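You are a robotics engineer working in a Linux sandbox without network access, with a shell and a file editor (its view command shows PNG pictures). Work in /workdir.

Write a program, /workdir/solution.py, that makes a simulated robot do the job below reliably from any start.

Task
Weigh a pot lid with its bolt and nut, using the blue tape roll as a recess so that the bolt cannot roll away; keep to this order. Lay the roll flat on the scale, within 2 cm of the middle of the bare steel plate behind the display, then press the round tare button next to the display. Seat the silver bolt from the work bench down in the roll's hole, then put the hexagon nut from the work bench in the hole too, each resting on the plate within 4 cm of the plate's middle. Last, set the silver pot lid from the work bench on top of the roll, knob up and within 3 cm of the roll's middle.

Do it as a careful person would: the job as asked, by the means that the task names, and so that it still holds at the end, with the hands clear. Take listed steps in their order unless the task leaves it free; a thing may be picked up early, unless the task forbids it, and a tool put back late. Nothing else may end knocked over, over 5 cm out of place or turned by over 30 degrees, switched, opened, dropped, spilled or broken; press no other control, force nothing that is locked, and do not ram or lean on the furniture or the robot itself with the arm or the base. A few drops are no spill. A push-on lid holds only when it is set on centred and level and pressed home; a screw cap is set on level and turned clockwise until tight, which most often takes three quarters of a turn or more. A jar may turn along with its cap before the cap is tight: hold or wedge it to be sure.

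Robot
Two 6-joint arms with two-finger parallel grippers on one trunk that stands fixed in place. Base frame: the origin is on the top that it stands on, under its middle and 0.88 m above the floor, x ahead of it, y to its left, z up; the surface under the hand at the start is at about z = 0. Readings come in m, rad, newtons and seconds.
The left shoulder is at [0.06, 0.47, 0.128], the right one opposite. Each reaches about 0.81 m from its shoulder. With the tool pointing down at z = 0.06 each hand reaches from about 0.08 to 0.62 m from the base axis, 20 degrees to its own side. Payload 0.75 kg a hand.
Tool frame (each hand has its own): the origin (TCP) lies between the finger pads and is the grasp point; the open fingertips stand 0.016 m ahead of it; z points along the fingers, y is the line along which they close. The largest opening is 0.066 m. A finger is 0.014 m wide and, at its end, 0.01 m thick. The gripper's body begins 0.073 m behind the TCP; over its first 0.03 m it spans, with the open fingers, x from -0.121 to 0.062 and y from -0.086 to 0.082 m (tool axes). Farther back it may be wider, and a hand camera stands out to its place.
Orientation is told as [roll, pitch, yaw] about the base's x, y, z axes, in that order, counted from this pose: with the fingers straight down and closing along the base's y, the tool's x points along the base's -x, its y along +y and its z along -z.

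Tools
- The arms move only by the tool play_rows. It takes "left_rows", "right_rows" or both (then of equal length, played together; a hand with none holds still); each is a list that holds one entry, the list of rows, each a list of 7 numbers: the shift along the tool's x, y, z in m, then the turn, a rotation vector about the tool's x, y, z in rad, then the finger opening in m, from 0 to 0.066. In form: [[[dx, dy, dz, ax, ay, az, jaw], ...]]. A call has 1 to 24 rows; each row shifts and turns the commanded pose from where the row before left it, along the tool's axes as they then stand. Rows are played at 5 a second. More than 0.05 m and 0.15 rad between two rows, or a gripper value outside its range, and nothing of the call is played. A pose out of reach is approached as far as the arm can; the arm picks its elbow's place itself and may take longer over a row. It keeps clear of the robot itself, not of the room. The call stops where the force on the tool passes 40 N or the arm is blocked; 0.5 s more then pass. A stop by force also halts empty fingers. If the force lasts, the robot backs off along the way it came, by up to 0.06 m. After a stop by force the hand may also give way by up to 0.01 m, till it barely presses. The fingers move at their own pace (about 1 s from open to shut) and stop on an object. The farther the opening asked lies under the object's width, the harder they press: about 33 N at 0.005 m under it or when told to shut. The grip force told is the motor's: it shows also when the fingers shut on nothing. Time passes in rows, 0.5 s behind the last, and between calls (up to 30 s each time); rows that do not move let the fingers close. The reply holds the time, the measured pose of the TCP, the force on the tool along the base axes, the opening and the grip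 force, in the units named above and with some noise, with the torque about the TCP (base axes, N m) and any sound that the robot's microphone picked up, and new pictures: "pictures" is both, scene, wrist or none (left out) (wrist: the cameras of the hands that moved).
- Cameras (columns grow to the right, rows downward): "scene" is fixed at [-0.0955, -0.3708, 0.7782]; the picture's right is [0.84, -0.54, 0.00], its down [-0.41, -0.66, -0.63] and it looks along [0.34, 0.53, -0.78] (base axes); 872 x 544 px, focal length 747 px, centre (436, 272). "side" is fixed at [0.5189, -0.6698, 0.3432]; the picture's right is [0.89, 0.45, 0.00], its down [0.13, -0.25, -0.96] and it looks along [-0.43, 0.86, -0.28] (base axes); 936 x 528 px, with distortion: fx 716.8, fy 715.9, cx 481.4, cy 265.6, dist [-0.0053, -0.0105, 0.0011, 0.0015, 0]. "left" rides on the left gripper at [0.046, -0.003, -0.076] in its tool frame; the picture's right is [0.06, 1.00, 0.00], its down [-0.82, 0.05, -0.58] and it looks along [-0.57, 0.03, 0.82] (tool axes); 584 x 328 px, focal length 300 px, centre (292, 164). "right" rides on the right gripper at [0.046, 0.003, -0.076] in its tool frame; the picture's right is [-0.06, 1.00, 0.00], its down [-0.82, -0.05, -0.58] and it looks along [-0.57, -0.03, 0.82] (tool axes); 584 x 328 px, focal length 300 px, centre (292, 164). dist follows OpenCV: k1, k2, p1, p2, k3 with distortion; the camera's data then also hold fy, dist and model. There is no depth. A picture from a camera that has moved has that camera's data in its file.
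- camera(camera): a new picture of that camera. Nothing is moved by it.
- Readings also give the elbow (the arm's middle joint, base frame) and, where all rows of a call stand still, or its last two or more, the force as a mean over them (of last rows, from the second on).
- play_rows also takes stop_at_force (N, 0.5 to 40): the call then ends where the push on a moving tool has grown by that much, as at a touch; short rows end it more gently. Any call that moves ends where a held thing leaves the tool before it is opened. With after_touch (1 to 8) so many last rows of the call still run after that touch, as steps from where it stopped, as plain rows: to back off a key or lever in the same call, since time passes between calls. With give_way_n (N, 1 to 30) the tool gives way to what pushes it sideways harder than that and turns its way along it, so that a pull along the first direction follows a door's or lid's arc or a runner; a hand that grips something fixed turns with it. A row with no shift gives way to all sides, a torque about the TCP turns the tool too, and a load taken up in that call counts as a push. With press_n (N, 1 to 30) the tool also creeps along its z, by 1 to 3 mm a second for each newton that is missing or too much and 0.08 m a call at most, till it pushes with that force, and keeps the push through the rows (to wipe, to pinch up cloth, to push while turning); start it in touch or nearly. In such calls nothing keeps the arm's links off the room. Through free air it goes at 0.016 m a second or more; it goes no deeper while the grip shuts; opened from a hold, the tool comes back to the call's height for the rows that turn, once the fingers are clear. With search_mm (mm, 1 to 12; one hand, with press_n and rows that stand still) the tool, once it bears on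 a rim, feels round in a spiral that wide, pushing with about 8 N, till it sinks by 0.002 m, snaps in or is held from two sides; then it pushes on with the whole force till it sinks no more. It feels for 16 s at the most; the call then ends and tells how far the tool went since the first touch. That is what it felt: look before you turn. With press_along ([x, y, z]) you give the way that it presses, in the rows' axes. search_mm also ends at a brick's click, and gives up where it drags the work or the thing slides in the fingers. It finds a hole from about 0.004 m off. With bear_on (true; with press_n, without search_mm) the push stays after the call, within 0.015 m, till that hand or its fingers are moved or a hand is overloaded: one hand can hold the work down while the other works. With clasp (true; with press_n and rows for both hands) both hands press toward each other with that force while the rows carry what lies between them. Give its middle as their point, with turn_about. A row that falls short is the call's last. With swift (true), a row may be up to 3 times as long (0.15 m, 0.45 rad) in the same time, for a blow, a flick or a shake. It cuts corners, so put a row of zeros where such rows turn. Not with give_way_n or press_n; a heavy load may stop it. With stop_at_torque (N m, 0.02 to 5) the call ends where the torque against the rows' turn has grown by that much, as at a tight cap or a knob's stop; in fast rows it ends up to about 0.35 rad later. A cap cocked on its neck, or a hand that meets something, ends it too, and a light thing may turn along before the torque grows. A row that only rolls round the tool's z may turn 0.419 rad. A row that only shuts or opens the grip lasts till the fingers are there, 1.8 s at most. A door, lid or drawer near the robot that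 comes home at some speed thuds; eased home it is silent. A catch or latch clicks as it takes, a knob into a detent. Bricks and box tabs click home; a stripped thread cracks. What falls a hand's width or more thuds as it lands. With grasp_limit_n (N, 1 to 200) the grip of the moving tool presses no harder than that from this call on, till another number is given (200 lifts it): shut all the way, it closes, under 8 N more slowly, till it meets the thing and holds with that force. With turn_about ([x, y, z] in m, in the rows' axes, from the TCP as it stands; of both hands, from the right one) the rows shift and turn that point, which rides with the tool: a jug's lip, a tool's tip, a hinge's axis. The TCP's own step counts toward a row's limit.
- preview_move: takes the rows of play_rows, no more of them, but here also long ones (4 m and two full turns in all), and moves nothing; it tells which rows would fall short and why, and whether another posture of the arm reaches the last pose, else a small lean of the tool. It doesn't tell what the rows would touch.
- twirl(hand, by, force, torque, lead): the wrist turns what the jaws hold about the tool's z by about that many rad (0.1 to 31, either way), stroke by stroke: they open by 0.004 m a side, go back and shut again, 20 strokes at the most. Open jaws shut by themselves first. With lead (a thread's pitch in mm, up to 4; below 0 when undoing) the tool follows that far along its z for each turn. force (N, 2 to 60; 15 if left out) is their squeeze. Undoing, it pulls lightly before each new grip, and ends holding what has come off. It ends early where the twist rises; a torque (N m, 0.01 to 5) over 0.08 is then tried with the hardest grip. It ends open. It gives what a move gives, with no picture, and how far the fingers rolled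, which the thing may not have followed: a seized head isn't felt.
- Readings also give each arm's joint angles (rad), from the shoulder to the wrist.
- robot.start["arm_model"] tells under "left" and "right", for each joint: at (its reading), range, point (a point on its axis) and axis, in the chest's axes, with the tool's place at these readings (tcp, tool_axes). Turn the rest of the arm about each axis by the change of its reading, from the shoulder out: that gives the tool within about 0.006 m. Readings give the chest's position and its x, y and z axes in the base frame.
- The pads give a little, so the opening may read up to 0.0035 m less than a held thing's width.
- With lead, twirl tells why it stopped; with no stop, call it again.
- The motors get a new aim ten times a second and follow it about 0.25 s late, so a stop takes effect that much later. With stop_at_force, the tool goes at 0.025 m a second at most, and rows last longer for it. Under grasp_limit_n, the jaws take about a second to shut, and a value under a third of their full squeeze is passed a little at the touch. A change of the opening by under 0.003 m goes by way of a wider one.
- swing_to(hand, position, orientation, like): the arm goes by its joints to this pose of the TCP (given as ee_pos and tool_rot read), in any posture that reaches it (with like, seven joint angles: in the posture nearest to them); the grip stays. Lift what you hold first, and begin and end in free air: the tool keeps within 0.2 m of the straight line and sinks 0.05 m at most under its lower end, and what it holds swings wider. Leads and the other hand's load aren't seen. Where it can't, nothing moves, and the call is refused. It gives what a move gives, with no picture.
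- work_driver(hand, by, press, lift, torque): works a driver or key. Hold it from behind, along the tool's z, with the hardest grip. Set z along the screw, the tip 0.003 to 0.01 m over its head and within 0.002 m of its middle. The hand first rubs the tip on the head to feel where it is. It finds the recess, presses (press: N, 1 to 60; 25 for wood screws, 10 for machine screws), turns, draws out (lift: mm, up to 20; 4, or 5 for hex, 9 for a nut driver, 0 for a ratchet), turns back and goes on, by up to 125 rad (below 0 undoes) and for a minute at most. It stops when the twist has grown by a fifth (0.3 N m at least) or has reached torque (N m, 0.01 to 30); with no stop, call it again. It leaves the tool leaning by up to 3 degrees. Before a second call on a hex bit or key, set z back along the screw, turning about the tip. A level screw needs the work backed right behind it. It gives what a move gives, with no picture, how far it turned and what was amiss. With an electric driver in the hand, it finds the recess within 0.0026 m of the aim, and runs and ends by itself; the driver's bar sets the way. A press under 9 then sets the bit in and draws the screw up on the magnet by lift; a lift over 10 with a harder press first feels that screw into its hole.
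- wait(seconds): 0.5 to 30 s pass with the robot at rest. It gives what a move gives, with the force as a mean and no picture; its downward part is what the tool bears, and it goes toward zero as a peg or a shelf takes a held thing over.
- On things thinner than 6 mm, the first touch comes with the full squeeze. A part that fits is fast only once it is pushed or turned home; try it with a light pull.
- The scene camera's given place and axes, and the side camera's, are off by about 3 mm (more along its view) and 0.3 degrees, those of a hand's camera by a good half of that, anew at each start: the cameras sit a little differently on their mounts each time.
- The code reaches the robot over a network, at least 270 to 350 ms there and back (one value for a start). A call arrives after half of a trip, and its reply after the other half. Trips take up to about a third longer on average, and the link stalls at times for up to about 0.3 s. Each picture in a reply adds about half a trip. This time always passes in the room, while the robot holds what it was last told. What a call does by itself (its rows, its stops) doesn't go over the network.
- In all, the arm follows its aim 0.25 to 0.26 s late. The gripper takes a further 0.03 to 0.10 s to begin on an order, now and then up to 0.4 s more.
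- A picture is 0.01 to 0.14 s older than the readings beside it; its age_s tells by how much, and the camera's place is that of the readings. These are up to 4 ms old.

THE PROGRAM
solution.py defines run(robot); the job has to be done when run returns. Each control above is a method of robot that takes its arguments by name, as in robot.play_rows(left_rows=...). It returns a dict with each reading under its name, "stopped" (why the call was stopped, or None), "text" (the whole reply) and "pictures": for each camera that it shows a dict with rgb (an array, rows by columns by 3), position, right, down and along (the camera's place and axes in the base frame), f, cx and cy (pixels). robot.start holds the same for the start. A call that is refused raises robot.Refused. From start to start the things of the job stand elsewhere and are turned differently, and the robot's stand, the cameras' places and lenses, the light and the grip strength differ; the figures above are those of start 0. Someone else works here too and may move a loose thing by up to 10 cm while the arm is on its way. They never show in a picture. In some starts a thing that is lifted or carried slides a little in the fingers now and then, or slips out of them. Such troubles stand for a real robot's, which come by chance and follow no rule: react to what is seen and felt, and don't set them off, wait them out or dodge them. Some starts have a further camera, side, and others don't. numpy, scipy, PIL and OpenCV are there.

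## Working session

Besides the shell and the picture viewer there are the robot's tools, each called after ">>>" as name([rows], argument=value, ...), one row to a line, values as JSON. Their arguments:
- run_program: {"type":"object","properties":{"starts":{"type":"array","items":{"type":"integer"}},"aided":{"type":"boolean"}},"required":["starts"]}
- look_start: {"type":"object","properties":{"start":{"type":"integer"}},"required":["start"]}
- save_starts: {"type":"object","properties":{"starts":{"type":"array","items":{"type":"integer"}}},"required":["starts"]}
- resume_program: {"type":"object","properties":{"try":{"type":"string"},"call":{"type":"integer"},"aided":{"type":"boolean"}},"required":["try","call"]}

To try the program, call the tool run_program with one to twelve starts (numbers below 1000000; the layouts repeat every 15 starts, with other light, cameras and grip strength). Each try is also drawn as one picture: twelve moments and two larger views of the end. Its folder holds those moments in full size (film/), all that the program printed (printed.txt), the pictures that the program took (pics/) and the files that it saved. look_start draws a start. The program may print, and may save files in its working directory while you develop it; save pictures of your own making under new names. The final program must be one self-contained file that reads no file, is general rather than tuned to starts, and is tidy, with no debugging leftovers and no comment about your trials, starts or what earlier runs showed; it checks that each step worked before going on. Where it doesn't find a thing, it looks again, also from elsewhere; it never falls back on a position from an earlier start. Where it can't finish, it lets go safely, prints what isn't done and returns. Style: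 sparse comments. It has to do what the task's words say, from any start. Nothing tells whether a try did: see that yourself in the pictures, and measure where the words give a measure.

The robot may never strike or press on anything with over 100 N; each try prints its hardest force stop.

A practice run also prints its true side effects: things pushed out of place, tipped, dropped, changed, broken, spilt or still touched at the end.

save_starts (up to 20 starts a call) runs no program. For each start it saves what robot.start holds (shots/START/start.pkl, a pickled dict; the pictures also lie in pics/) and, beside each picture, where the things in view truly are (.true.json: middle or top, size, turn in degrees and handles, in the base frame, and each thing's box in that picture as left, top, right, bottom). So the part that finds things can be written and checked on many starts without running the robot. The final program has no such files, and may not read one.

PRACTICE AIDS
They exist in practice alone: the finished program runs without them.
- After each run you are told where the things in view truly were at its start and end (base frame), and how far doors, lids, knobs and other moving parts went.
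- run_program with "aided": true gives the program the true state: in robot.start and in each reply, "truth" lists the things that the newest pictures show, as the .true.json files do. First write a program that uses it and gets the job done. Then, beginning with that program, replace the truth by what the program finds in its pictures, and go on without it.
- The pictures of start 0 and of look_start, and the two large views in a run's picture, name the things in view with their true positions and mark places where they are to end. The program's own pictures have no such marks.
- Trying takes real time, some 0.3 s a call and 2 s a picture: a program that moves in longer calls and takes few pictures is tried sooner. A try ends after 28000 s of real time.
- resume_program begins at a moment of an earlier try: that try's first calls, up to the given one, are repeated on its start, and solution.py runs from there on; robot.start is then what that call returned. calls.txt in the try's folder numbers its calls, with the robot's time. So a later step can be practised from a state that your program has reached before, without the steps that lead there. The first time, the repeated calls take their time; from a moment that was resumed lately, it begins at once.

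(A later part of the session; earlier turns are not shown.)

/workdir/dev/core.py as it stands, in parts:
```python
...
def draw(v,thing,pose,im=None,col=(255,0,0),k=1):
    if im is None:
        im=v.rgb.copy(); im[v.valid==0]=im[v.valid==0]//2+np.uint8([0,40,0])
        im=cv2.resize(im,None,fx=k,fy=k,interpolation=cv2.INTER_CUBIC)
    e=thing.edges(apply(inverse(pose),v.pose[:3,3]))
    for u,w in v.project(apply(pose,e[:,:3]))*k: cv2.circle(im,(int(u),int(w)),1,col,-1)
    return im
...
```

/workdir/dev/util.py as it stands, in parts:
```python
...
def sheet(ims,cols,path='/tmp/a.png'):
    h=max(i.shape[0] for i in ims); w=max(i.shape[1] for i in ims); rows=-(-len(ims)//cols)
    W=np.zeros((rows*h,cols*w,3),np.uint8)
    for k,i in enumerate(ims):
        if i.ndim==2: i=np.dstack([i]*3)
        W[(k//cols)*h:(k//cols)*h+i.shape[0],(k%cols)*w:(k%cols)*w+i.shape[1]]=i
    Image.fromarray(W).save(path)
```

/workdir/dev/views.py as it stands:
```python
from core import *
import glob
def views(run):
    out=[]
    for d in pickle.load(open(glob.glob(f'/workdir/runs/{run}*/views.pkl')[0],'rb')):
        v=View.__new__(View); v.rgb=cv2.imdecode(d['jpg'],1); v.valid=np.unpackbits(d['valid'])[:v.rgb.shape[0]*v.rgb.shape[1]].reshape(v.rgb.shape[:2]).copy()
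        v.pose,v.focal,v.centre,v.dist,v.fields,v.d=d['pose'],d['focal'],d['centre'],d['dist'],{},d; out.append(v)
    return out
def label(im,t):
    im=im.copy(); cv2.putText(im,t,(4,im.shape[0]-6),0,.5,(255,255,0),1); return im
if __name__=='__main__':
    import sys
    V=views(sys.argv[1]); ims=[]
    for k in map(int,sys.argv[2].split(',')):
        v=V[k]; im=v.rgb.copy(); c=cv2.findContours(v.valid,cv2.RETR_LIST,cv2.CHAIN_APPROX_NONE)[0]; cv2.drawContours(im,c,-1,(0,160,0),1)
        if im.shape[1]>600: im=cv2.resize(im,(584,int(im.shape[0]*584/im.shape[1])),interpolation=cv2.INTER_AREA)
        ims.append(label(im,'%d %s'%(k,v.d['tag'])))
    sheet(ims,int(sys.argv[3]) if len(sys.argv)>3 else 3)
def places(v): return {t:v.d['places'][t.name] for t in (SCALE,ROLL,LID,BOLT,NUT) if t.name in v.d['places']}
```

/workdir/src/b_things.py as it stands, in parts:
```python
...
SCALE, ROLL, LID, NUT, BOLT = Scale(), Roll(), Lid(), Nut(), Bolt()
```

>>> run_program(starts=[5,6,7,8,9,10,11,12,13,14], aided=true)

```text
start 5: the program ran to its end; ended at 571 s after 323 calls; force stops 0; side effects: none; picture: runs/011_start5/film.png
truly, at the start (base frame, m): masking tape middle [0.325, -0.226, 0.013], turned -66.0 degrees; kitchen scale pan top [0.323, -0.031, 0.018], turned -90.0 degrees; kitchen scale tare button middle [0.219, -0.086, 0.019], slid to -0.0 (shut 0.0, open 0.002); bolt middle [0.197, -0.218, 0.009], turned -149.0 degrees; nut middle [0.207, 0.079, 0.004], turned -6.0 degrees; metal lid middle [0.38, 0.164, 0.031], turned -91.0 degrees; kitchen scale middle [0.305, -0.031, 0.009], turned -90.0 degrees; copper drum middle [0.588, -0.189, 0.072], turned -70.0 degrees; sanding block middle [0.27, 0.32, 0.015], turned -10.0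 degrees; copper drum middle [0.62, -0.508, 0.072], turned -20.0 degrees; hand brush middle [0.4, 0.42, 0.039], turned -87.0 degrees
truly, at the end (base frame, m): masking tape middle [0.32, -0.026, 0.031], turned -61.0 degrees; kitchen scale pan top [0.323, -0.031, 0.018], turned -90.0 degrees; kitchen scale tare button middle [0.219, -0.086, 0.019], slid to -0.0 (shut 0.0, open 0.002); bolt middle [0.198, -0.215, 0.009], turned -149.0 degrees; nut middle [0.207, 0.079, 0.004], turned -6.0 degrees; metal lid middle [0.38, 0.164, 0.031], turned -91.0 degrees; polish tin middle [0.265, 0.47, 0.014], turned -80.0 degrees; sanding block middle [0.27, 0.32, 0.015], turned -10.0 degrees; hand brush middle [0.4, 0.42, 0.039], turned -87.0 degrees; degreaser bottle trigger middle [0.375, 0.659, 0.18], turned to -0.0 degrees (shut 0.0, open 20.0); degreaser bottle middle [0.385, 0.63, 0.112], turned -70.0 degrees; index card middle [0.25, 0.65, 0.001], turned -86.0 degrees; ink pad middle [0.143, 0.675, 0.008], turned 0.0 degrees; copper drum middle [0.6, 0.44, 0.072], turned -90.0 degrees; pot handle middle [0.046, 0.703, 0.008], turned -81.0 degrees; copper drum middle [0.62, -0.508, 0.072], turned -20.0 degrees
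truly, parts that move: kitchen scale tare button slides from 0 (shut) to 2 (open) mm: -0 at the start, -0 to 2 on the way, -0 at the end; degreaser bottle trigger turns from 0 (shut) to 20 (open) degrees: -0 at the start, -0 to -0 on the way, -0 at the end
bolt: the roll is no longer there
bolt: the roll is no longer there
bolt: the roll is no longer there
bolt: the roll is no longer there
bolt: the roll is no longer there
bolt: the roll is no longer there
bolt: the roll is no longer there
bolt: the roll is no longer there
bolt: the roll is no longer there
Stopped: the bolt could not be put in its place. Not done: bolt in the roll, nut in the roll, lid on the roll.
END calls 323 time 571 real 943

start 6: the program ran to its end; ended at 637 s after 339 calls; force stops 0; side effects: none; picture: runs/011_start6/film.png
truly, at the start (base frame, m): masking tape middle [0.33, -0.269, 0.013], turned 7.0 degrees; kitchen scale pan top [0.323, -0.081, 0.018], turned -90.0 degrees; kitchen scale tare button middle [0.219, -0.136, 0.019], slid to -0.0 (shut 0.0, open 0.002); bolt middle [0.198, -0.281, 0.009], turned 109.0 degrees; nut middle [0.215, 0.056, 0.004], turned 32.0 degrees; metal lid middle [0.372, 0.115, 0.031], turned -1.0 degrees; kitchen scale middle [0.305, -0.081, 0.009], turned -90.0 degrees; copper drum middle [0.588, -0.239, 0.072], turned -70.0 degrees; sanding block middle [0.27, 0.27, 0.015], turned -10.0 degrees; copper drum middle [0.62, -0.558, 0.072], turned -20.0 degrees; hand brush middle [0.4, 0.37, 0.039], turned -87.0 degrees
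truly, at the end (base frame, m): masking tape middle [0.32, -0.085, 0.031], turned 1.0 degrees; kitchen scale pan top [0.323, -0.081, 0.018], turned -90.0 degrees; kitchen scale tare button middle [0.219, -0.136, 0.019], slid to -0.0 (shut 0.0, open 0.002); bolt middle [0.315, -0.083, 0.025], turned 23.0 degrees; nut middle [0.33, -0.102, 0.022], turned 59.0 degrees; metal lid middle [0.322, -0.088, 0.058], turned -76.0 degrees; degreaser bottle trigger middle [0.375, 0.609, 0.18], turned to -0.0 degrees (shut 0.0, open 20.0); polish tin middle [0.265, 0.42, 0.014], turned -80.0 degrees; degreaser bottle middle [0.385, 0.58, 0.112], turned -70.0 degrees; hand brush middle [0.4, 0.37, 0.039], turned -87.0 degrees; sanding block middle [0.27, 0.27, 0.015], turned -10.0 degrees; index card middle [0.25, 0.6, 0.001], turned -86.0 degrees; ink pad middle [0.143, 0.625, 0.008], turned 0.0 degrees; pot handle middle [0.046, 0.653, 0.008], turned -81.0 degrees; copper drum middle [0.6, 0.39, 0.072], turned -90.0 degrees; pot handle middle [-0.018, 0.649, 0.008], turned -90.0 degrees
truly, parts that move: kitchen scale tare button slides from 0 (shut) to 2 (open) mm: -0 at the start, -0 to 2 on the way, -0 at the end; degreaser bottle trigger turns from 0 (shut) to 20 (open) degrees: -0 at the start, -0 to -0 on the way, -0 at the end
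bolt: the roll is no longer there
bolt: the roll is no longer there
bolt: the roll is no longer there
bolt: the roll is no longer there
bolt: the roll is no longer there
bolt: the roll is no longer there
bolt: it slipped out of the fingers
Done.
END calls 339 time 637 real 976

start 7: the program ran to its end; ended at 649 s after 360 calls; force stops 0; side effects: none; picture: runs/011_start7/film.png
truly, at the start (base frame, m): masking tape middle [0.34, -0.21, 0.013], turned -90.0 degrees; kitchen scale pan top [0.323, -0.031, 0.018], turned -90.0 degrees; kitchen scale tare button middle [0.219, -0.086, 0.019], slid to -0.0 (shut 0.0, open 0.002); bolt middle [0.231, -0.164, 0.009], turned -71.0 degrees; nut middle [0.211, 0.169, 0.004], turned -101.0 degrees; metal lid middle [0.35, 0.17, 0.031], turned -90.0 degrees; kitchen scale middle [0.305, -0.031, 0.009], turned -90.0 degrees; copper drum middle [0.588, -0.189, 0.072], turned -70.0 degrees; sanding block middle [0.27, 0.32, 0.015], turned -10.0 degrees; hand brush middle [0.4, 0.42, 0.039], turned -87.0 degrees; copper drum middle [0.62, -0.508, 0.072], turned -20.0 degrees
truly, at the end (base frame, m): masking tape middle [0.324, -0.026, 0.031], turned -103.0 degrees; kitchen scale pan top [0.323, -0.031, 0.018], turned -90.0 degrees; kitchen scale tare button middle [0.219, -0.086, 0.019], slid to -0.0 (shut 0.0, open 0.002); bolt middle [0.321, -0.016, 0.027], turned -153.0 degrees; nut middle [0.213, 0.168, 0.004], turned -100.0 degrees; metal lid middle [0.35, 0.17, 0.031], turned -90.0 degrees; polish tin middle [0.265, 0.47, 0.014], turned -80.0 degrees; sanding block middle [0.27, 0.32, 0.015], turned -10.0 degrees; hand brush middle [0.4, 0.42, 0.039], turned -87.0 degrees; degreaser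 bottle trigger middle [0.375, 0.659, 0.18], turned to -0.0 degrees (shut 0.0, open 20.0); degreaser bottle middle [0.385, 0.63, 0.112], turned -70.0 degrees; index card middle [0.25, 0.65, 0.001], turned -86.0 degrees; ink pad middle [0.143, 0.675, 0.008], turned 0.0 degrees; copper drum middle [0.6, 0.44, 0.072], turned -90.0 degrees; pot handle middle [0.046, 0.703, 0.008], turned -81.0 degrees; copper drum middle [0.62, -0.508, 0.072], turned -20.0 degrees
truly, parts that move: kitchen scale tare button slides from 0 (shut) to 2 (open) mm: -0 at the start, -0 to 2 on the way, -0 at the end; degreaser bottle trigger turns from 0 (shut) to 20 (open) degrees: -0 at the start, -0 to -0 on the way, -0 at the end
roll: it is no longer there
nut: the roll is no longer there
nut: the roll is no longer there
nut: the roll is no longer there
nut: the roll is no longer there
nut: the roll is no longer there
nut: the roll is no longer there
nut: the roll is no longer there
nut: the roll is no longer there
nut: the roll is no longer there
Stopped: the nut could not be put in its place. Not done: nut in the roll, lid on the roll.
END calls 360 time 649 real 1010

start 8: the program ran to its end; ended at 266 s after 147 calls; force stops 0; side effects: none; picture: runs/011_start8/film.png
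truly, at the start (base frame, m): masking tape middle [0.325, -0.176, 0.013], turned 85.0 degrees; kitchen scale pan top [0.323, 0.019, 0.018], turned -90.0 degrees; kitchen scale tare button middle [0.219, -0.036, 0.019], slid to -0.0 (shut 0.0, open 0.002); bolt middle [0.199, -0.139, 0.009], turned 7.0 degrees; nut middle [0.197, 0.189, 0.004], turned 179.0 degrees; metal lid middle [0.35, 0.22, 0.031], turned -90.0 degrees; kitchen scale middle [0.305, 0.019, 0.009], turned -90.0 degrees; copper drum middle [0.588, -0.139, 0.072], turned -70.0 degrees; sanding block middle [0.27, 0.37, 0.015], turned -10.0 degrees; hand brush middle [0.4, 0.47, 0.039], turned -87.0 degrees; copper drum middle [0.62, -0.458, 0.072], turned -20.0 degrees; polish tin middle [0.265, 0.52, 0.014], turned -80.0 degrees
truly, at the end (base frame, m): masking tape middle [0.32, 0.022, 0.031], turned 104.0 degrees; kitchen scale pan top [0.323, 0.019, 0.018], turned -90.0 degrees; kitchen scale tare button middle [0.219, -0.036, 0.019], slid to -0.0 (shut 0.0, open 0.002); bolt middle [0.318, 0.028, 0.027], turned 29.0 degrees; nut middle [0.331, 0.011, 0.022], turned -179.0 degrees; metal lid middle [0.32, 0.02, 0.058], turned -90.0 degrees; sanding block middle [0.27, 0.37, 0.015], turned -10.0 degrees; polish tin middle [0.265, 0.52, 0.014], turned -80.0 degrees; hand brush middle [0.4, 0.47, 0.039], turned -87.0 degrees; degreaser bottle trigger middle [0.375, 0.709, 0.18], turned to -0.0 degrees (shut 0.0, open 20.0); degreaser bottle middle [0.385, 0.68, 0.112], turned -70.0 degrees; index card middle [0.25, 0.7, 0.001], turned -86.0 degrees; ink pad middle [0.143, 0.725, 0.008], turned 0.0 degrees; copper drum middle [0.6, 0.49, 0.072], turned -90.0 degrees; copper drum middle [0.62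, -0.458, 0.072], turned -20.0 degrees
truly, parts that move: kitchen scale tare button slides from 0 (shut) to 2 (open) mm: -0 at the start, -0 to 2 on the way, -0 at the end; degreaser bottle trigger turns from 0 (shut) to 20 (open) degrees: -0 at the start, -0 to -0 on the way, -0 at the end
Done.
END calls 147 time 266 real 467

start 9: the program ran to its end; ended at 280 s after 150 calls; force stops 0; side effects: none; picture: runs/011_start9/film.png
truly, at the start (base frame, m): masking tape middle [0.339, -0.249, 0.013], turned -163.0 degrees; kitchen scale pan top [0.323, -0.031, 0.018], turned -90.0 degrees; kitchen scale tare button middle [0.219, -0.086, 0.019], slid to -0.0 (shut 0.0, open 0.002); bolt middle [0.197, -0.246, 0.009], turned 164.0 degrees; nut middle [0.235, 0.084, 0.004], turned 128.0 degrees; metal lid middle [0.35, 0.17, 0.031], turned -90.0 degrees; kitchen scale middle [0.305, -0.031, 0.009], turned -90.0 degrees; copper drum middle [0.588, -0.189, 0.072], turned -70.0 degrees; copper drum middle [0.62, -0.508, 0.072], turned -20.0 degrees; sanding block middle [0.27, 0.32, 0.015], turned -10.0 degrees; hand brush middle [0.4, 0.42, 0.039], turned -87.0 degrees
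truly, at the end (base frame, m): masking tape middle [0.322, -0.031, 0.031], turned -162.0 degrees; kitchen scale pan top [0.323, -0.031, 0.018], turned -90.0 degrees; kitchen scale tare button middle [0.219, -0.086, 0.019], slid to -0.0 (shut 0.0, open 0.002); bolt middle [0.321, -0.022, 0.027], turned -154.0 degrees; nut middle [0.332, -0.047, 0.022], turned 180.0 degrees; metal lid middle [0.32, -0.032, 0.058], turned -91.0 degrees; polish tin middle [0.265, 0.47, 0.014], turned -80.0 degrees; sanding block middle [0.27, 0.32, 0.015], turned -10.0 degrees; hand brush middle [0.4, 0.42, 0.039], turned -87.0 degrees; degreaser bottle middle [0.385, 0.63, 0.112], turned -70.0 degrees; index card middle [0.25, 0.65, 0.001], turned -86.0 degrees; ink pad middle [0.143, 0.675, 0.008], turned 0.0 degrees; copper drum middle [0.6, 0.44, 0.072], turned -90.0 degrees; copper drum middle [0.62, -0.508, 0.072], turned -20.0 degrees
truly, parts that move: kitchen scale tare button slides from 0 (shut) to 2 (open) mm: -0 at the start, -0 to 2 on the way, -0 at the end
Done.
END calls 150 time 280 real 511

start 10: the program ran to its end; ended at 288 s after 155 calls; force stops 0; side effects: none; picture: runs/011_start10/film.png
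truly, at the start (base frame, m): masking tape middle [0.329, -0.281, 0.013], turned -35.0 degrees; kitchen scale pan top [0.323, -0.081, 0.018], turned -90.0 degrees; kitchen scale tare button middle [0.219, -0.136, 0.019], slid to -0.0 (shut 0.0, open 0.002); bolt middle [0.195, -0.213, 0.009], turned -157.0 degrees; nut middle [0.238, 0.069, 0.004], turned -44.0 degrees; metal lid middle [0.35, 0.12, 0.031], turned -90.0 degrees; kitchen scale middle [0.305, -0.081, 0.009], turned -90.0 degrees; sanding block middle [0.27, 0.27, 0.015], turned -10.0 degrees; hand brush middle [0.4, 0.37, 0.039], turned -87.0 degrees; copper drum middle [0.588, -0.239, 0.072], turned -70.0 degrees; polish tin middle [0.265, 0.42, 0.014], turned -80.0 degrees; copper drum middle [0.6, 0.39, 0.072], turned -90.0 degrees
truly, at the end (base frame, m): masking tape middle [0.323, -0.077, 0.031], turned -30.0 degrees; kitchen scale pan top [0.323, -0.081, 0.018], turned -90.0 degrees; kitchen scale tare button middle [0.219, -0.136, 0.019], slid to -0.0 (shut 0.0, open 0.002); bolt middle [0.323, -0.066, 0.027], turned -155.0 degrees; nut middle [0.331, -0.096, 0.022], turned -59.0 degrees; metal lid middle [0.321, -0.078, 0.058], turned -74.0 degrees; degreaser bottle trigger middle [0.375, 0.609, 0.18], turned to -0.0 degrees (shut 0.0, open 20.0); polish tin middle [0.265, 0.42, 0.014], turned -80.0 degrees; degreaser bottle middle [0.385, 0.58, 0.112], turned -70.0 degrees; hand brush middle [0.4, 0.37, 0.039], turned -87.0 degrees; sanding block middle [0.27, 0.27, 0.015], turned -10.0 degrees; index card middle [0.25, 0.6, 0.001], turned -86.0 degrees; ink pad middle [0.143, 0.625, 0.008], turned 0.0 degrees; pot handle middle [0.046, 0.653, 0.008], turned -81.0 degrees; copper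 drum middle [0.6, 0.39, 0.072], turned -90.0 degrees; steel parts dish middle [0.235, 0.76, 0.021], turned -90.0 degrees
truly, parts that move: kitchen scale tare button slides from 0 (shut) to 2 (open) mm: -0 at the start, -0 to 2.1 on the way, -0 at the end; degreaser bottle trigger turns from 0 (shut) to 20 (open) degrees: -0 at the start, -0 to -0 on the way, -0 at the end
Done.
END calls 155 time 287 real 519

start 11: the program ran to its end; ended at 304 s after 160 calls; force stops 0; side effects: none; picture: runs/011_start11/film.png
truly, at the start (base frame, m): masking tape middle [0.327, -0.199, 0.013], turned 63.0 degrees; kitchen scale pan top [0.323, 0.019, 0.018], turned -90.0 degrees; kitchen scale tare button middle [0.219, -0.036, 0.019], slid to -0.0 (shut 0.0, open 0.002); bolt middle [0.206, -0.183, 0.009], turned -109.0 degrees; nut middle [0.239, 0.273, 0.004], turned 150.0 degrees; metal lid middle [0.356, 0.211, 0.031], turned 2.0 degrees; kitchen scale middle [0.305, 0.019, 0.009], turned -90.0 degrees; copper drum middle [0.588, -0.139, 0.072], turned -70.0 degrees; sanding block middle [0.27, 0.37, 0.015], turned -10.0 degrees; hand brush middle [0.4, 0.47, 0.039], turned -87.0 degrees; copper drum middle [0.62, -0.458, 0.072], turned -20.0 degrees
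truly, at the end (base frame, m): masking tape middle [0.32, 0.018, 0.031], turned 75.0 degrees; kitchen scale pan top [0.323, 0.019, 0.018], turned -90.0 degrees; kitchen scale tare button middle [0.219, -0.036, 0.019], slid to -0.0 (shut 0.0, open 0.002); bolt middle [0.318, 0.028, 0.027], turned -152.0 degrees; nut middle [0.332, 0.001, 0.022], turned 120.0 degrees; metal lid middle [0.32, 0.019, 0.058], turned 3.0 degrees; sanding block middle [0.27, 0.37, 0.015], turned -10.0 degrees; hand brush middle [0.4, 0.47, 0.039], turned -87.0 degrees; polish tin middle [0.265, 0.52, 0.014], turned -80.0 degrees; degreaser bottle trigger middle [0.375, 0.709, 0.18], turned to -0.0 degrees (shut 0.0, open 20.0); degreaser bottle middle [0.385, 0.68, 0.112], turned -70.0 degrees; index card middle [0.25, 0.7, 0.001], turned -86.0 degrees; ink pad middle [0.143, 0.725, 0.008], turned 0.0 degrees; copper drum middle [0.6, 0.49, 0.072], turned -90.0 degrees; copper drum middle [0.62, -0.458, 0.072], turned -20.0 degrees
truly, parts that move: kitchen scale tare button slides from 0 (shut) to 2 (open) mm: -0 at the start, -0 to 2 on the way, -0 at the end; degreaser bottle trigger turns from 0 (shut) to 20 (open) degrees: -0 at the start, -0 to -0 on the way, -0 at the end
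bolt: it is no longer there
Done.
END calls 160 time 304 real 500

start 12: the program ran to its end; ended at 283 s after 151 calls; force stops 0; side effects: none; picture: runs/011_start12/film.png
truly, at the start (base frame, m): masking tape middle [0.321, -0.25, 0.013], turned -160.0 degrees; kitchen scale pan top [0.323, -0.081, 0.018], turned -90.0 degrees; kitchen scale tare button middle [0.219, -0.136, 0.019], slid to -0.0 (shut 0.0, open 0.002); bolt middle [0.206, -0.27, 0.009], turned 114.0 degrees; nut middle [0.188, 0.028, 0.004], turned 175.0 degrees; metal lid middle [0.35, 0.12, 0.031], turned -90.0 degrees; degreaser bottle trigger middle [0.375, 0.609, 0.18], turned to -0.0 degrees (shut 0.0, open 20.0); degreaser bottle middle [0.385, 0.58, 0.112], turned -70.0 degrees; hand brush middle [0.4, 0.37, 0.039], turned -87.0 degrees; copper drum middle [0.6, 0.39, 0.072], turned -90.0 degrees; polish tin middle [0.265, 0.42, 0.014], turned -80.0 degrees; copper drum middle [0.588, -0.239, 0.072], turned -70.0 degrees; index card middle [0.25, 0.6, 0.001], turned -86.0 degrees; kitchen scale middle [0.305, -0.081, 0.009], turned -90.0 degrees; sanding block middle [0.27, 0.27, 0.015], turned -10.0 degrees; small copper drum middle [0.61, 0.69, 0.06], turned -50.0 degrees
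truly, at the end (base frame, m): masking tape middle [0.322, -0.08, 0.031], turned -158.0 degrees; kitchen scale pan top [0.323, -0.081, 0.018], turned -90.0 degrees; kitchen scale tare button middle [0.219, -0.136, 0.019], slid to -0.0 (shut 0.0, open 0.002); bolt middle [0.315, -0.075, 0.027], turned 25.0 degrees; nut middle [0.332, -0.095, 0.022], turned -179.0 degrees; metal lid middle [0.324, -0.08, 0.058], turned -74.0 degrees; degreaser bottle trigger middle [0.375, 0.609, 0.18], turned to -0.0 degrees (shut 0.0, open 20.0); polish tin middle [0.265, 0.42, 0.014], turned -80.0 degrees; degreaser bottle middle [0.385, 0.58, 0.112], turned -70.0 degrees; hand brush middle [0.4, 0.37, 0.039], turned -87.0 degrees; sanding block middle [0.27, 0.27, 0.015], turned -10.0 degrees; index card middle [0.25, 0.6, 0.001], turned -86.0 degrees; ink pad middle [0.143, 0.625, 0.008], turned 0.0 degrees; pot handle middle [0.046, 0.653, 0.008], turned -81.0 degrees; copper drum middle [0.6, 0.39, 0.072], turned -90.0 degrees; steel parts dish middle [0.235, 0.76, 0.021], turned -90.0 degrees
truly, parts that move: kitchen scale tare button slides from 0 (shut) to 2 (open) mm: -0 at the start, -0 to 2 on the way, -0 at the end; degreaser bottle trigger turns from 0 (shut) to 20 (open) degrees: -0 at the start, -0 to -0 on the way, -0 at the end
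Done.
END calls 151 time 283 real 510

start 13: the program ran to its end; ended at 111 s after 55 calls; force stops 0; side effects: none; picture: runs/011_start13/film.png
truly, at the start (base frame, m): masking tape middle [0.331, -0.214, 0.013], turned -164.0 degrees; kitchen scale pan top [0.323, -0.031, 0.018], turned -90.0 degrees; kitchen scale tare button middle [0.219, -0.086, 0.019], slid to -0.0 (shut 0.0, open 0.002); bolt middle [0.213, -0.194, 0.009], turned 90.0 degrees; nut middle [0.237, 0.181, 0.004], turned 119.0 degrees; metal lid middle [0.35, 0.17, 0.031], turned -90.0 degrees; kitchen scale middle [0.305, -0.031, 0.009], turned -90.0 degrees; sanding block middle [0.27, 0.32, 0.015], turned -10.0 degrees; copper drum middle [0.588, -0.189, 0.072], turned -70.0 degrees; hand brush middle [0.4, 0.42, 0.039], turned -87.0 degrees
truly, at the end (base frame, m): masking tape middle [0.324, -0.03, 0.031], turned -164.0 degrees; kitchen scale pan top [0.323, -0.031, 0.018], turned -90.0 degrees; kitchen scale tare button middle [0.219, -0.086, 0.019], slid to -0.0 (shut 0.0, open 0.002); bolt middle [0.213, -0.194, 0.009], turned 90.0 degrees; nut middle [0.237, 0.181, 0.004], turned 119.0 degrees; metal lid middle [0.35, 0.17, 0.031], turned -90.0 degrees; polish tin middle [0.265, 0.47, 0.014], turned -80.0 degrees; sanding block middle [0.27, 0.32, 0.015], turned -10.0 degrees; hand brush middle [0.4, 0.42, 0.039], turned -87.0 degrees; degreaser bottle trigger middle [0.375, 0.659, 0.18], turned to -0.0 degrees (shut 0.0, open 20.0); degreaser bottle middle [0.385, 0.63, 0.112], turned -70.0 degrees; index card middle [0.25, 0.65, 0.001], turned -86.0 degrees; ink pad middle [0.143, 0.675, 0.008], turned 0.0 degrees; copper drum middle [0.6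, 0.44, 0.072], turned -90.0 degrees; pot handle middle [0.046, 0.703, 0.008], turned -81.0 degrees; copper drum middle [0.62, -0.508, 0.072], turned -20.0 degrees
truly, parts that move: kitchen scale tare button slides from 0 (shut) to 2 (open) mm: -0 at the start, -0 to -0 on the way, -0 at the end; degreaser bottle trigger turns from 0 (shut) to 20 (open) degrees: -0 at the start, -0 to -0 on the way, -0 at the end
tare: out of reach
tare: out of reach
tare: out of reach
tare: out of reach
tare: out of reach
Stopped: the scale does not read zero. Not done: tare, bolt in the roll, nut in the roll, lid on the roll.
END calls 55 time 111 real 192

start 14: the program ran to its end; ended at 267 s after 148 calls; force stops 0; side effects: none; picture: runs/011_start14/film.png
truly, at the start (base frame, m): masking tape middle [0.336, -0.199, 0.013], turned -172.0 degrees; kitchen scale pan top [0.323, -0.031, 0.018], turned -90.0 degrees; kitchen scale tare button middle [0.219, -0.086, 0.019], slid to -0.0 (shut 0.0, open 0.002); bolt middle [0.205, -0.23, 0.009], turned 49.0 degrees; nut middle [0.231, 0.217, 0.004], turned -2.0 degrees; metal lid middle [0.35, 0.17, 0.031], turned -90.0 degrees; kitchen scale middle [0.305, -0.031, 0.009], turned -90.0 degrees; copper drum middle [0.588, -0.189, 0.072], turned -70.0 degrees; sanding block middle [0.27, 0.32, 0.015], turned -10.0 degrees; hand brush middle [0.4, 0.42, 0.039], turned -87.0 degrees; copper drum middle [0.62, -0.508, 0.072], turned -20.0 degrees; polish tin middle [0.265, 0.47, 0.014], turned -80.0 degrees; copper drum middle [0.6, 0.44, 0.072], turned -90.0 degrees
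truly, at the end (base frame, m): masking tape middle [0.32, -0.034, 0.031], turned -179.0 degrees; kitchen scale pan top [0.323, -0.031, 0.018], turned -90.0 degrees; kitchen scale tare button middle [0.219, -0.086, 0.019], slid to -0.0 (shut 0.0, open 0.002); bolt middle [0.314, -0.027, 0.027], turned 27.0 degrees; nut middle [0.328, -0.048, 0.022], turned 0.0 degrees; metal lid middle [0.321, -0.034, 0.058], turned -90.0 degrees; polish tin middle [0.265, 0.47, 0.014], turned -80.0 degrees; sanding block middle [0.27, 0.32, 0.015], turned -10.0 degrees; hand brush middle [0.4, 0.42, 0.039], turned -87.0 degrees; degreaser bottle middle [0.385, 0.63, 0.112], turned -70.0 degrees; index card middle [0.25, 0.65, 0.001], turned -86.0 degrees; ink pad middle [0.143, 0.675, 0.008], turned 0.0 degrees; copper drum middle [0.6, 0.44, 0.072], turned -90.0 degrees; pot handle middle [0.046, 0.703, 0.008], turned -81.0 degrees; copper drum middle [0.62, -0.508, 0.072], turned -20.0 degrees
truly, parts that move: kitchen scale tare button slides from 0 (shut) to 2 (open) mm: -0 at the start, -0 to 2 on the way, -0 at the end
Done.
END calls 148 time 266 real 460
```

```bash
cd /workdir; for s in 5 6 7 8 9 10 11 12 13 14; do echo "== $s"; grep -h "follow V[0-9]* roll" runs/011_start$s/trace.txt | awk '{print $1,$3,$6,$(NF-9),$(NF-8),$(NF-7)}' | tail -n +2| head -9 | tr '\n' ';'; echo; grep -h "MOVED\|STOP\|TEXT" runs/011_start$s/trace.txt | grep -v "pot handle" | cut -c1-110 | grep -v "lid.*0.09" | head -0; done; grep -n "tare" -B6 runs/011_start13/trace.txt | head -20 | cut -c1-200
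```

```text
== 5
72 V18 True s0.85 v0.46 l1.00);84 V21 False s0.54 v0.39 l1.00);100 V22 True s0.83 v0.43 l1.00);100 V23 True s0.83 v0.43 l1.00);112 V25 False s0.52 v0.40 l1.00);128 V26 True s0.86 v0.46 l1.00);128 V27 True s0.86 v0.46 l1.00);140 V29 False s0.50 v0.39 l1.00);156 V30 True s0.82 v0.36 l1.00);
== 6
70 V18 True s0.82 v0.48 l1.00);82 V21 False s0.37 v0.33 l1.00);98 V22 True s0.86 v0.43 l1.00);98 V23 True s0.86 v0.43 l1.00);110 V25 False s0.36 v0.38 l1.00);127 V26 True s0.80 v0.46 l1.00);127 V27 True s0.80 v0.46 l1.00);139 V29 False s0.29 v0.33 l1.00);153 V30 True s0.84 v0.47 l1.00);
== 7
37 V17 True s0.91 v0.53 l1.00);60 V20 True s0.95 v1.00 l1.00);77 V23 True s0.91 v0.99 l1.00);89 V26 True s0.81 v0.35 l1.00);103 V27 True s0.95 v0.92 l1.00);103 V28 True s0.95 v0.92 l1.00);107 V29 True s0.89 v0.64 l1.00);119 V32 False s0.37 v0.38 l1.00);134 V33 True s0.88 v0.51 l1.00);
== 8
68 V18 True s0.91 v0.64 l1.00);80 V21 True s0.86 v0.37 l1.00);92 V22 True s0.94 v0.94 l1.00);92 V23 True s0.94 v0.94 l1.00);96 V24 True s0.91 v0.58 l1.00);108 V27 True s0.82 v0.33 l1.00);121 V28 True s0.96 v0.86 l1.00);121 V29 True s0.96 v0.86 l1.00);
== 9
70 V18 True s0.86 v0.38 l1.00);82 V21 True s0.76 v0.33 l1.00);95 V22 True s0.96 v0.90 l1.00);95 V23 True s0.96 v0.90 l1.00);97 V24 True s0.93 v0.28 l1.00);111 V27 True s0.81 v0.42 l1.00);124 V28 True s0.95 v0.88 l1.00);124 V29 True s0.96 v0.88 l1.00);
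== 10
70 V18 True s0.85 v0.87 l1.00);82 V21 True s0.82 v0.37 l1.00);96 V22 True s0.95 v0.93 l1.00);96 V23 True s0.95 v0.93 l1.00);112 V27 True s0.80 v0.44 l1.00);126 V28 True s0.92 v0.81 l1.00);126 V29 True s0.92 v0.81 l1.00);
== 11
72 V18 True s0.84 v0.48 l1.00);78 V21 True s0.84 v0.49 l1.00);80 V23 False s0.00 v0.00 l0.00);94 V27 True s0.81 v0.33 l1.00);105 V28 True s0.95 v0.94 l1.00);105 V29 True s0.95 v0.94 l1.00);121 V33 True s0.89 v0.33 l1.00);134 V34 True s0.96 v0.87 l1.00);134 V35 True s0.96 v0.87 l1.00);
== 12
69 V18 True s0.82 v0.48 l1.00);81 V21 True s0.87 v0.36 l1.00);94 V22 True s0.94 v0.95 l1.00);94 V23 True s0.94 v0.95 l1.00);96 V24 True s0.93 v0.26 l1.00);110 V27 True s0.79 v0.38 l1.00);122 V28 True s0.94 v0.84 l1.00);122 V29 True s0.94 v0.84 l1.00);
== 13
54 V17 True s0.94 v1.00 l1.00);
== 14
69 V18 True s0.86 v0.48 l1.00);81 V21 True s0.87 v0.33 l1.00);95 V22 True s0.95 v0.95 l1.00);95 V23 True s0.95 v0.95 l1.00);99 V24 True s0.87 v0.34 l1.00);111 V27 True s0.86 v0.35 l1.00);123 V28 True s0.94 v0.90 l1.00);123 V29 True s0.95 v0.90 l1.00);
40-52 search V15 roll -> (M([317.7 -33.9 18.2 y0 t0] s0.95 v0.99 l1.00) M([228.7 -6.0 -0.1 y0 t0] s0.16 v0.61 l0.03)) true [324.0 -30.0 18.0 y-164 t0] t0
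41-52 follow V16 scale -> False [302.4 -35.2 0.8 y-1 t0] M([304.3 -35.2 -0.0 y-1 t0] s0.45 v0.54 l1.00) true [305.0 -31.0 0.0 y0 t0] t0
42-54 follow V17 roll -> True [317.6 -34.9 17.4 y0 t0] M([317.6 -34.9 17.4 y0 t0] s0.94 v1.00 l1.00) true [324.0 -30.0 18.0 y-164 t0] t0
43-54 follow V17 lid -> True [345.1 164.6 2.2 y-0 t0] M([345.1 164.6 2.2 y-0 t0] s0.69 v0.94 l1.00) true [350.0 170.0 0.0 y-90 t0] t0
44-54 search V17 scale -> (M([334.0 -37.1 -0.1 y179 t0] s0.64 v0.71 l1.00)) true [305.0 -31.0 0.0 y0 t0] t0
45-54 in_place roll -> True true [324.0 -30.0 18.0 y-164 t0] t0
46:tare: out of reach
47-54 back_off  -> None
48:tare: out of reach
49-54 back_off  -> None
50:tare: out of reach
51-54 back_off  -> None
52:tare: out of reach
53-54 back_off  -> None
54:tare: out of reach
55-54 back_off  -> None
56:54 tare  !! the scale does not read zero
57:Stopped: the scale does not read zero. Not done: tare, bolt in the roll, nut in the roll, lid on the roll.
```

```bash
cd /workdir/dev && python3 - <<'E'
from views import *
ims=[]
for run,k,t in (('011_start5',21,ROLL),('011_start6',21,ROLL),('011_start7',32,ROLL),('011_start8',21,ROLL),('011_start13',16,SCALE),('011_start13',17,SCALE)):
    v=views(run)[k]; p=places(v)[t]
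    ims.append(label(draw(v,t,p),run+' %d'%k))
sheet(ims,2)
E
```

```text
(no output)
```

View /tmp/a.png

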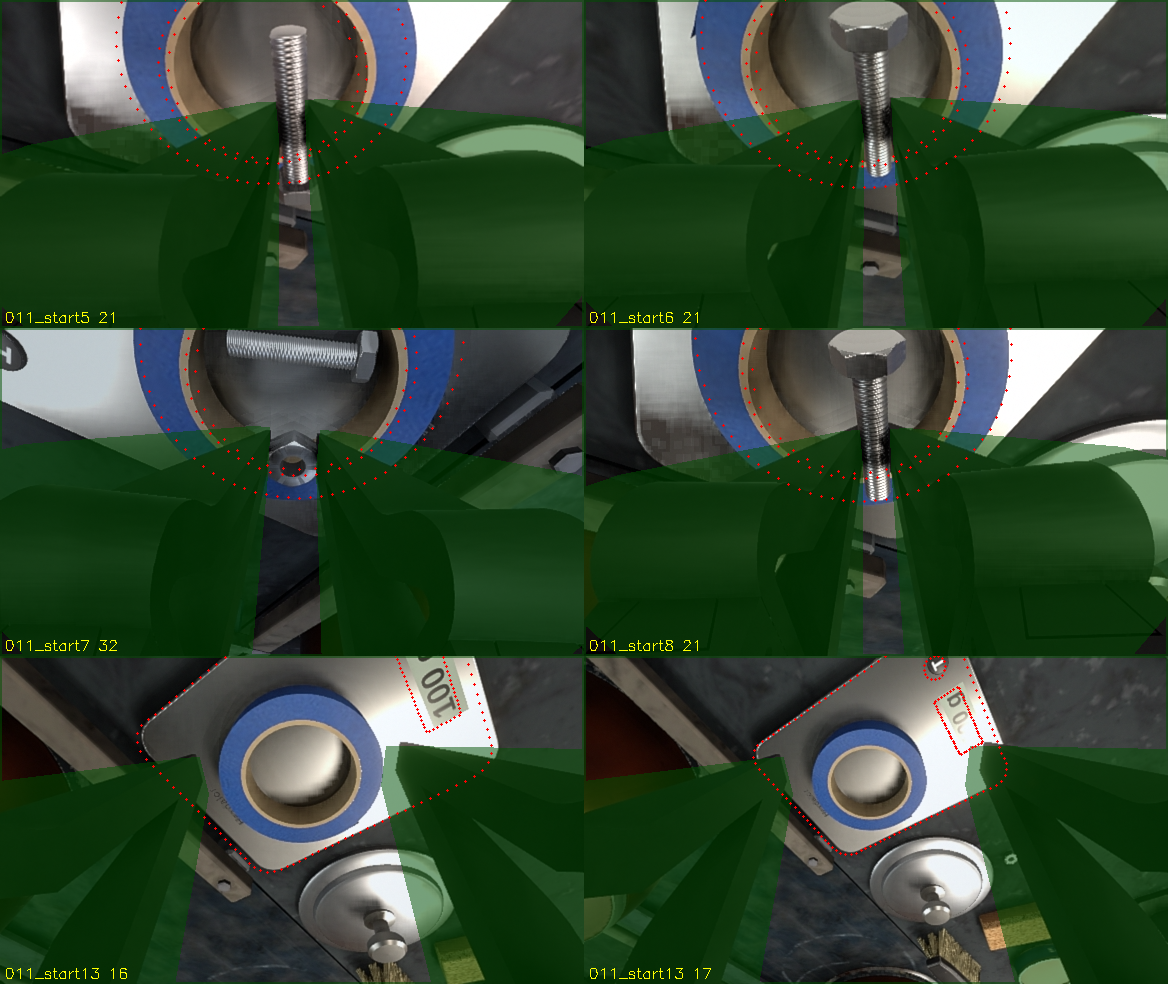

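```bash
cd /workdir && for s in 5 6 7 13; do echo "== $s"; grep -h "cal \|follow V[0-9]* \(roll\|scale\)\|search V[0-9][0-9] roll\|survey scale" runs/011_start$s/trace.txt | awk '$1=="cal" || $1<122' | sed 's/ y-\?0 t0//g; s/follow //; s/-> True \[[^]]*\]//; s/ y-\?[0-9]* t0\] t0/]/; s/ M(\[[^]]*\] s0.[0-5][^)]*))/)/' | cut -c1-130 | head -$([ $s = 7 ] && echo 32 || echo 21); done
```

```text
== 5
4 survey scale (V0 V1) -> ([297.5 -32.6 0.0] [316.3 -193.9 0.0 y179 t0] [368.2 -204.3 0.0 y178 t0]) true [305.0 -31.0 0.0] t0
   cal 0.95 seen 0.87 off [  1.  -9.   2.  -5.  -5. -97.] -> [ 1.  1.  2.  5.  3. 96.]
   cal 0.85 seen 0.62 off [ 1.  2.  1.  7. -1.  1.] -> [  4.   1.   2.   7.   4. 100.]
   cal 0.85 seen 0.53 off [ 1. -0.  1.  0.  7. -2.] -> [  5.   3.  -0.   4.   2. 101.]
   cal 0.83 seen 0.56 off [ 0. -0. -0.  9. -8.  4.] -> [  7.   2.   2.   5.   1. 102.]
   cal 0.95 seen 0.98 off [ 29.   2.   4. -25. -83.   7.] -> [-14.  -6.  -1.  83.  17.  -2.]
   cal 0.71 seen 0.71 off [ 0.  1.  0.  1.  4. -1.] -> [-16.  -6.   0.  81.  16.  -5.]
   cal 0.92 seen 0.49 off [0. 1. 1. 2. 6. 3.] -> [-15.  -3.  -3.  79.  15.  -5.]
   cal 0.79 seen 0.51 off [ -0.  -0.  -1.  -6. -12.  -5.] -> [-14.  -3.  -4.  80.  17.  -3.]
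26 search V10 roll -> (M([319.0 -225.8 -3.0] s0.97 v1.00 l1.00)) true [325.0 -226.0 0.0]
26 search V11 roll -> (M([322.7 -222.8 -1.8] s0.80 v1.00 l1.00)) true [325.0 -226.0 0.0]
28 search V12 roll -> (M([318.6 -227.3 1.0] s0.97 v0.97 l1.00)) true [325.0 -226.0 0.0]
31 V14 roll  M([318.2 -228.9 0.7] s0.94 v0.54 l1.00) true [325.0 -226.0 0.0]
53 V15 scale  M([297.1 -32.2 0.4] s0.75 v0.55 l1.00) true [305.0 -31.0 0.0] t0
53 search V15 roll -> (M([313.3 -27.2 18.1] s0.95 v0.95 l1.00)) true [320.0 -26.0 18.0]
53 V16 scale  M([297.1 -32.2 0.5 y-0 t1] s0.77 v0.55 l1.00) true [305.0 -31.0 0.0] t0
70 V17 scale  M([297.3 -34.4 -1.1] s0.87 v0.78 l1.00) true [305.0 -31.0 0.0] t0
72 V18 scale  M([299.6 -37.0 0.2 y-1 t0] s0.75 v0.75 l1.00) true [305.0 -31.0 0.0] t0
72 V18 roll  M([316.2 -29.5 16.8] s0.85 v0.46 l1.00) true [320.0 -26.0 18.0]
84 V21 roll -> False [316.2 -29.5 16.8] M([316.1 -28.4 13.9] s0.54 v0.39 l1.00) true [320.0 -26.0 18.0]
100 V22 scale  M([299.1 -37.3 0.0 y-1 t0] s0.76 v0.75 l1.00) true [305.0 -31.0 0.0] t0
== 6
4 survey scale (V0 V1) -> ([306.0 -84.3 0.0] [337.5 -258.5 0.0 y180 t0]) true [305.0 -81.0 0.0] t0
   cal 0.90 seen 0.88 off [ -6.  -6.   6. -20. -10. -19.] -> [-14.   4.   4.   6.  11.   5.]
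   cal 0.84 seen 0.63 off [ 1.  1.  1. -2.  0.  0.] -> [-11.   3.   5.   5.  15.   8.]
   cal 0.85 seen 0.53 off [ 1.  1.  1. -3.  6. -1.] -> [-7.  2.  8.  1. 13. 13.]
   cal 0.80 seen 0.56 off [ 0. -0. -0.  7. -4.  5.] -> [-6.  0. 10.  1. 12. 15.]
   cal 0.95 seen 0.80 off [ -5.  15.  -2.  13. -10.  34.] -> [-19.  -4.  -5.   3.  24.  14.]
   cal 0.84 seen 0.71 off [-0.  0.  1.  5. -2. -2.] -> [-18.  -4.  -5.   1.  26.  14.]
   cal 0.90 seen 0.53 off [1. 0. 1. 6. 6. 4.] -> [-15.  -2.  -6.  -3.  27.  18.]
   cal 0.83 seen 0.48 off [ 2. -1. -1. -3. -9. -5.] -> [-7. -5. -3. -4. 27. 30.]
26 search V10 roll -> (M([332.5 -270.9 3.3] s0.96 v1.00 l1.00)) true [330.0 -269.0 0.0]
26 search V11 roll -> (M([327.8 -269.2 2.1] s0.86 v1.00 l1.00)) true [330.0 -269.0 0.0]
28 V12 scale  M([307.2 -84.6 1.2] s0.93 v0.24 l1.00) true [305.0 -81.0 0.0] t0
28 search V12 roll -> (M([331.7 -271.6 1.0] s0.96 v0.97 l1.00)) true [330.0 -269.0 0.0]
31 V14 roll  M([332.5 -271.8 0.1] s0.95 v0.55 l1.00) true [330.0 -269.0 0.0]
52 V15 scale  M([306.3 -84.6 0.4] s0.86 v0.49 l1.00) true [305.0 -81.0 0.0] t0
52 search V15 roll -> (M([322.5 -88.0 18.1] s0.95 v0.96 l1.00)) true [320.0 -85.0 18.0]
52 V16 scale  M([306.2 -84.5 0.4 y-0 t1] s0.87 v0.49 l1.00) true [305.0 -81.0 0.0] t0
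68 V17 scale  M([306.8 -84.3 -1.7] s0.89 v0.79 l1.00) true [305.0 -81.0 0.0] t0
70 V18 scale  M([306.4 -85.5 0.9 y-1 t0] s0.78 v0.47 l1.00) true [305.0 -81.0 0.0] t0
70 V18 roll  M([322.7 -86.9 17.7] s0.82 v0.48 l1.00) true [320.0 -85.0 18.0]
82 V21 roll -> False [322.7 -86.9 17.7] M([320.7 -87.8 20.6] s0.37 v0.33 l1.00) true [320.0 -85.0 18.0]
== 7
4 survey scale (V0 V1) -> ([297.7 -36.0 0.0] [319.4 -202.1 0.0 y179 t0]) true [305.0 -31.0 0.0] t0
   cal 0.95 seen 0.84 off [13. 19.  1. 26. -1. 37.] -> [ 21.   3.   1.  10. -26. -12.]
   cal 0.81 seen 0.63 off [ 0. -3.  0. 11.  2.  1.] -> [ 14.   0.   6.  10. -37. -25.]
   cal 0.85 seen 0.56 off [-0. -1. -0.  1.  3. -3.] -> [ 12.   1.   4.  11. -36. -26.]
   cal 0.84 seen 0.59 off [ 0. -0. -0.  9. -7.  3.] -> [ 13.   0.   6.  11. -37. -25.]
   cal 0.68 seen 0.63 off [-10.  -4.  -5. -28. -32.  53.] -> [-38.  -3. -12.  35.  -5.  19.]
   cal 0.74 seen 0.69 off [ -0.   1.  -3.  17.  86. -15.] -> [-29.  -5. -15.  24. -17.  17.]
   cal 0.86 seen 0.53 off [ 5. -0.  7. 35. 61. -7.] -> [ 11.  -1.  -4. -31. -38.  55.]
   cal 0.76 seen 0.53 off [ 4. -0. -3.  1. 24. -4.] -> [ 30.  -6.  -1. -50. -41.  78.]
26 search V10 roll -> (M([335.2 -213.1 3.1] s0.97 v1.00 l1.00)) true [340.0 -210.0 0.0]
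26 search V11 roll -> (M([338.9 -212.4 1.0] s0.88 v1.00 l1.00)) true [340.0 -210.0 0.0]
28 V12 scale  M([302.3 -34.1 1.9 y-1 t0] s0.91 v0.25 l1.00) true [305.0 -31.0 0.0] t0
28 search V12 roll -> (M([336.7 -212.8 0.3 y0 t1] s0.97 v0.98 l1.00)) true [340.0 -210.0 0.0]
31 V14 roll -> False [336.7 -212.8 0.0] M([335.8 -210.8 2.3] s0.14 v0.58 l0.00) true [307.0 -234.0 0.0]
34 V15 scale  M([303.1 -34.2 2.1 y-1 t0] s0.96 v0.24 l1.00) true [305.0 -31.0 0.0] t0
34 search V15 roll -> (M([304.3 -236.6 0.2] s0.96 v0.76 l1.00)) true [307.0 -234.0 0.0]
34 V16 scale  M([303.1 -34.2 2.0 y-1 t0] s0.96 v0.24 l1.00) true [305.0 -31.0 0.0] t0
37 V17 roll  M([304.5 -240.3 -0.9] s0.91 v0.53 l1.00) true [307.0 -234.0 0.0]
58 search V18 roll -> (M([318.3 -29.7 18.4 y0 t1] s0.95 v0.95 l1.00)) true [324.0 -26.0 18.0]
58 V19 scale -> False [303.1 -34.2 2.0 y-1 t0] M([304.6 -34.7 0.2] s0.46 v0.53 l1.00) true [305.0 -31.0 0.0] t0
60 V20 roll  M([316.1 -29.1 17.7 y0 t1] s0.95 v1.00 l1.00) true [324.0 -26.0 18.0]
75 V22 scale  M([298.7 -37.8 -2.6] s0.77 v0.76 l1.00) true [305.0 -31.0 0.0] t0
77 V23 scale  M([300.6 -38.4 -0.1 y-1 t1] s0.81 v0.65 l1.00) true [305.0 -31.0 0.0] t0
77 V23 roll  M([320.9 -32.3 17.3 y0 t1] s0.91 v0.99 l1.00) true [324.0 -26.0 18.0]
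89 V26 roll  M([320.7 -30.8 17.9 y0 t1] s0.81 v0.35 l1.00) true [324.0 -26.0 18.0]
103 V27 scale  M([298.1 -35.6 0.6 y-0 t1] s0.80 v0.42 l1.00) true [305.0 -31.0 0.0] t0
103 V27 roll  M([318.6 -30.4 18.2 y0 t1] s0.95 v0.92 l1.00) true [324.0 -26.0 18.0]
103 V28 scale  M([298.0 -35.5 0.6] s0.82 v0.42 l1.00) true [305.0 -31.0 0.0] t0
103 V28 roll  M([318.6 -30.4 18.2 y0 t1] s0.95 v0.92 l1.00) true [324.0 -26.0 18.0]
107 V29 scale  M([298.7 -32.7 2.2 y-1 t0] s0.82 v0.69 l1.00) true [305.0 -31.0 0.0] t0
107 V29 roll  M([318.5 -28.7 18.3 y0 t1] s0.89 v0.64 l1.00) true [324.0 -26.0 18.0]
119 V32 roll -> False [318.5 -28.7 18.3 y0 t1] M([319.6 -29.0 18.4 y0 t1] s0.37 v0.38 l1.00) true [324.0 -26.0 18.0]
== 13
4 survey scale (V0 V1) -> ([298.2 -36.3 0.0] [263.5 470.7 0.0 y-87 t0] [57.7 444.9 0.0 y135 t0]) true [305.0 -31.0 0.0] t0
   cal 0.96 seen 0.88 off [  5.  -2.   2. -28.   5.  12.] -> [ 12.   2.   2. -12.  16.  -0.]
   cal 0.83 seen 0.61 off [-1. -1. -0.  4. -1.  2.] -> [ 11.   3.   1. -11.  11.  -2.]
   cal 0.88 seen 0.54 off [-0. -1. -0. -1.  6. -2.] -> [ 10.   5.  -3. -11.  13.  -5.]
   cal 0.80 seen 0.58 off [ 0. -0.  0.  5. -6.  3.] -> [ 10.   4.  -0. -11.  11.  -4.]
   cal 0.95 seen 0.87 off [ 17. -21.  -4. -70. -15. -31.] -> [ 13.  -8.  -5.  37. -37. -18.]
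   cal 0.70 seen 0.72 off [ 1.  0.  0. -7.  9. -2.] -> [ 11.  -9.  -1.  38. -43. -24.]
   cal 0.90 seen 0.51 off [ 1.  0.  2. -5. 12.  5.] -> [ 15.  -7.  -2.  34. -49. -20.]
   cal 0.78 seen 0.49 off [  0.   1.   0. -13.  -8.  -3.] -> [ 12.  -8.   1.  36. -52. -24.]
26 search V10 roll -> (M([333.6 -210.2 1.4] s0.81 v1.00 l1.00)) true [331.0 -214.0 0.0]
26 search V11 roll -> (M([326.4 -216.2 0.8] s0.92 v1.00 l1.00)) true [331.0 -214.0 0.0]
28 V12 scale  M([302.4 -35.2 0.8 y-1 t0] s0.98 v0.25 l1.00) true [305.0 -31.0 0.0] t0
28 search V12 roll -> (M([326.5 -217.7 1.0] s0.98 v1.00 l1.00)) true [331.0 -214.0 0.0]
31 V14 roll  M([326.5 -219.9 0.5] s0.96 v0.55 l1.00) true [331.0 -214.0 0.0]
52 search V15 roll -> (M([317.7 -33.9 18.2] s0.95 v0.99 l1.00)) true [324.0 -30.0 18.0]
52 V16 scale -> False [302.4 -35.2 0.8 y-1 t0] M([304.3 -35.2 -0.0 y-1 t0] s0.45 v0.54 l1.00) true [305.0 -31.0 0.0] t0
54 V17 roll  M([317.6 -34.9 17.4] s0.94 v1.00 l1.00) true [324.0 -30.0 18.0]
```

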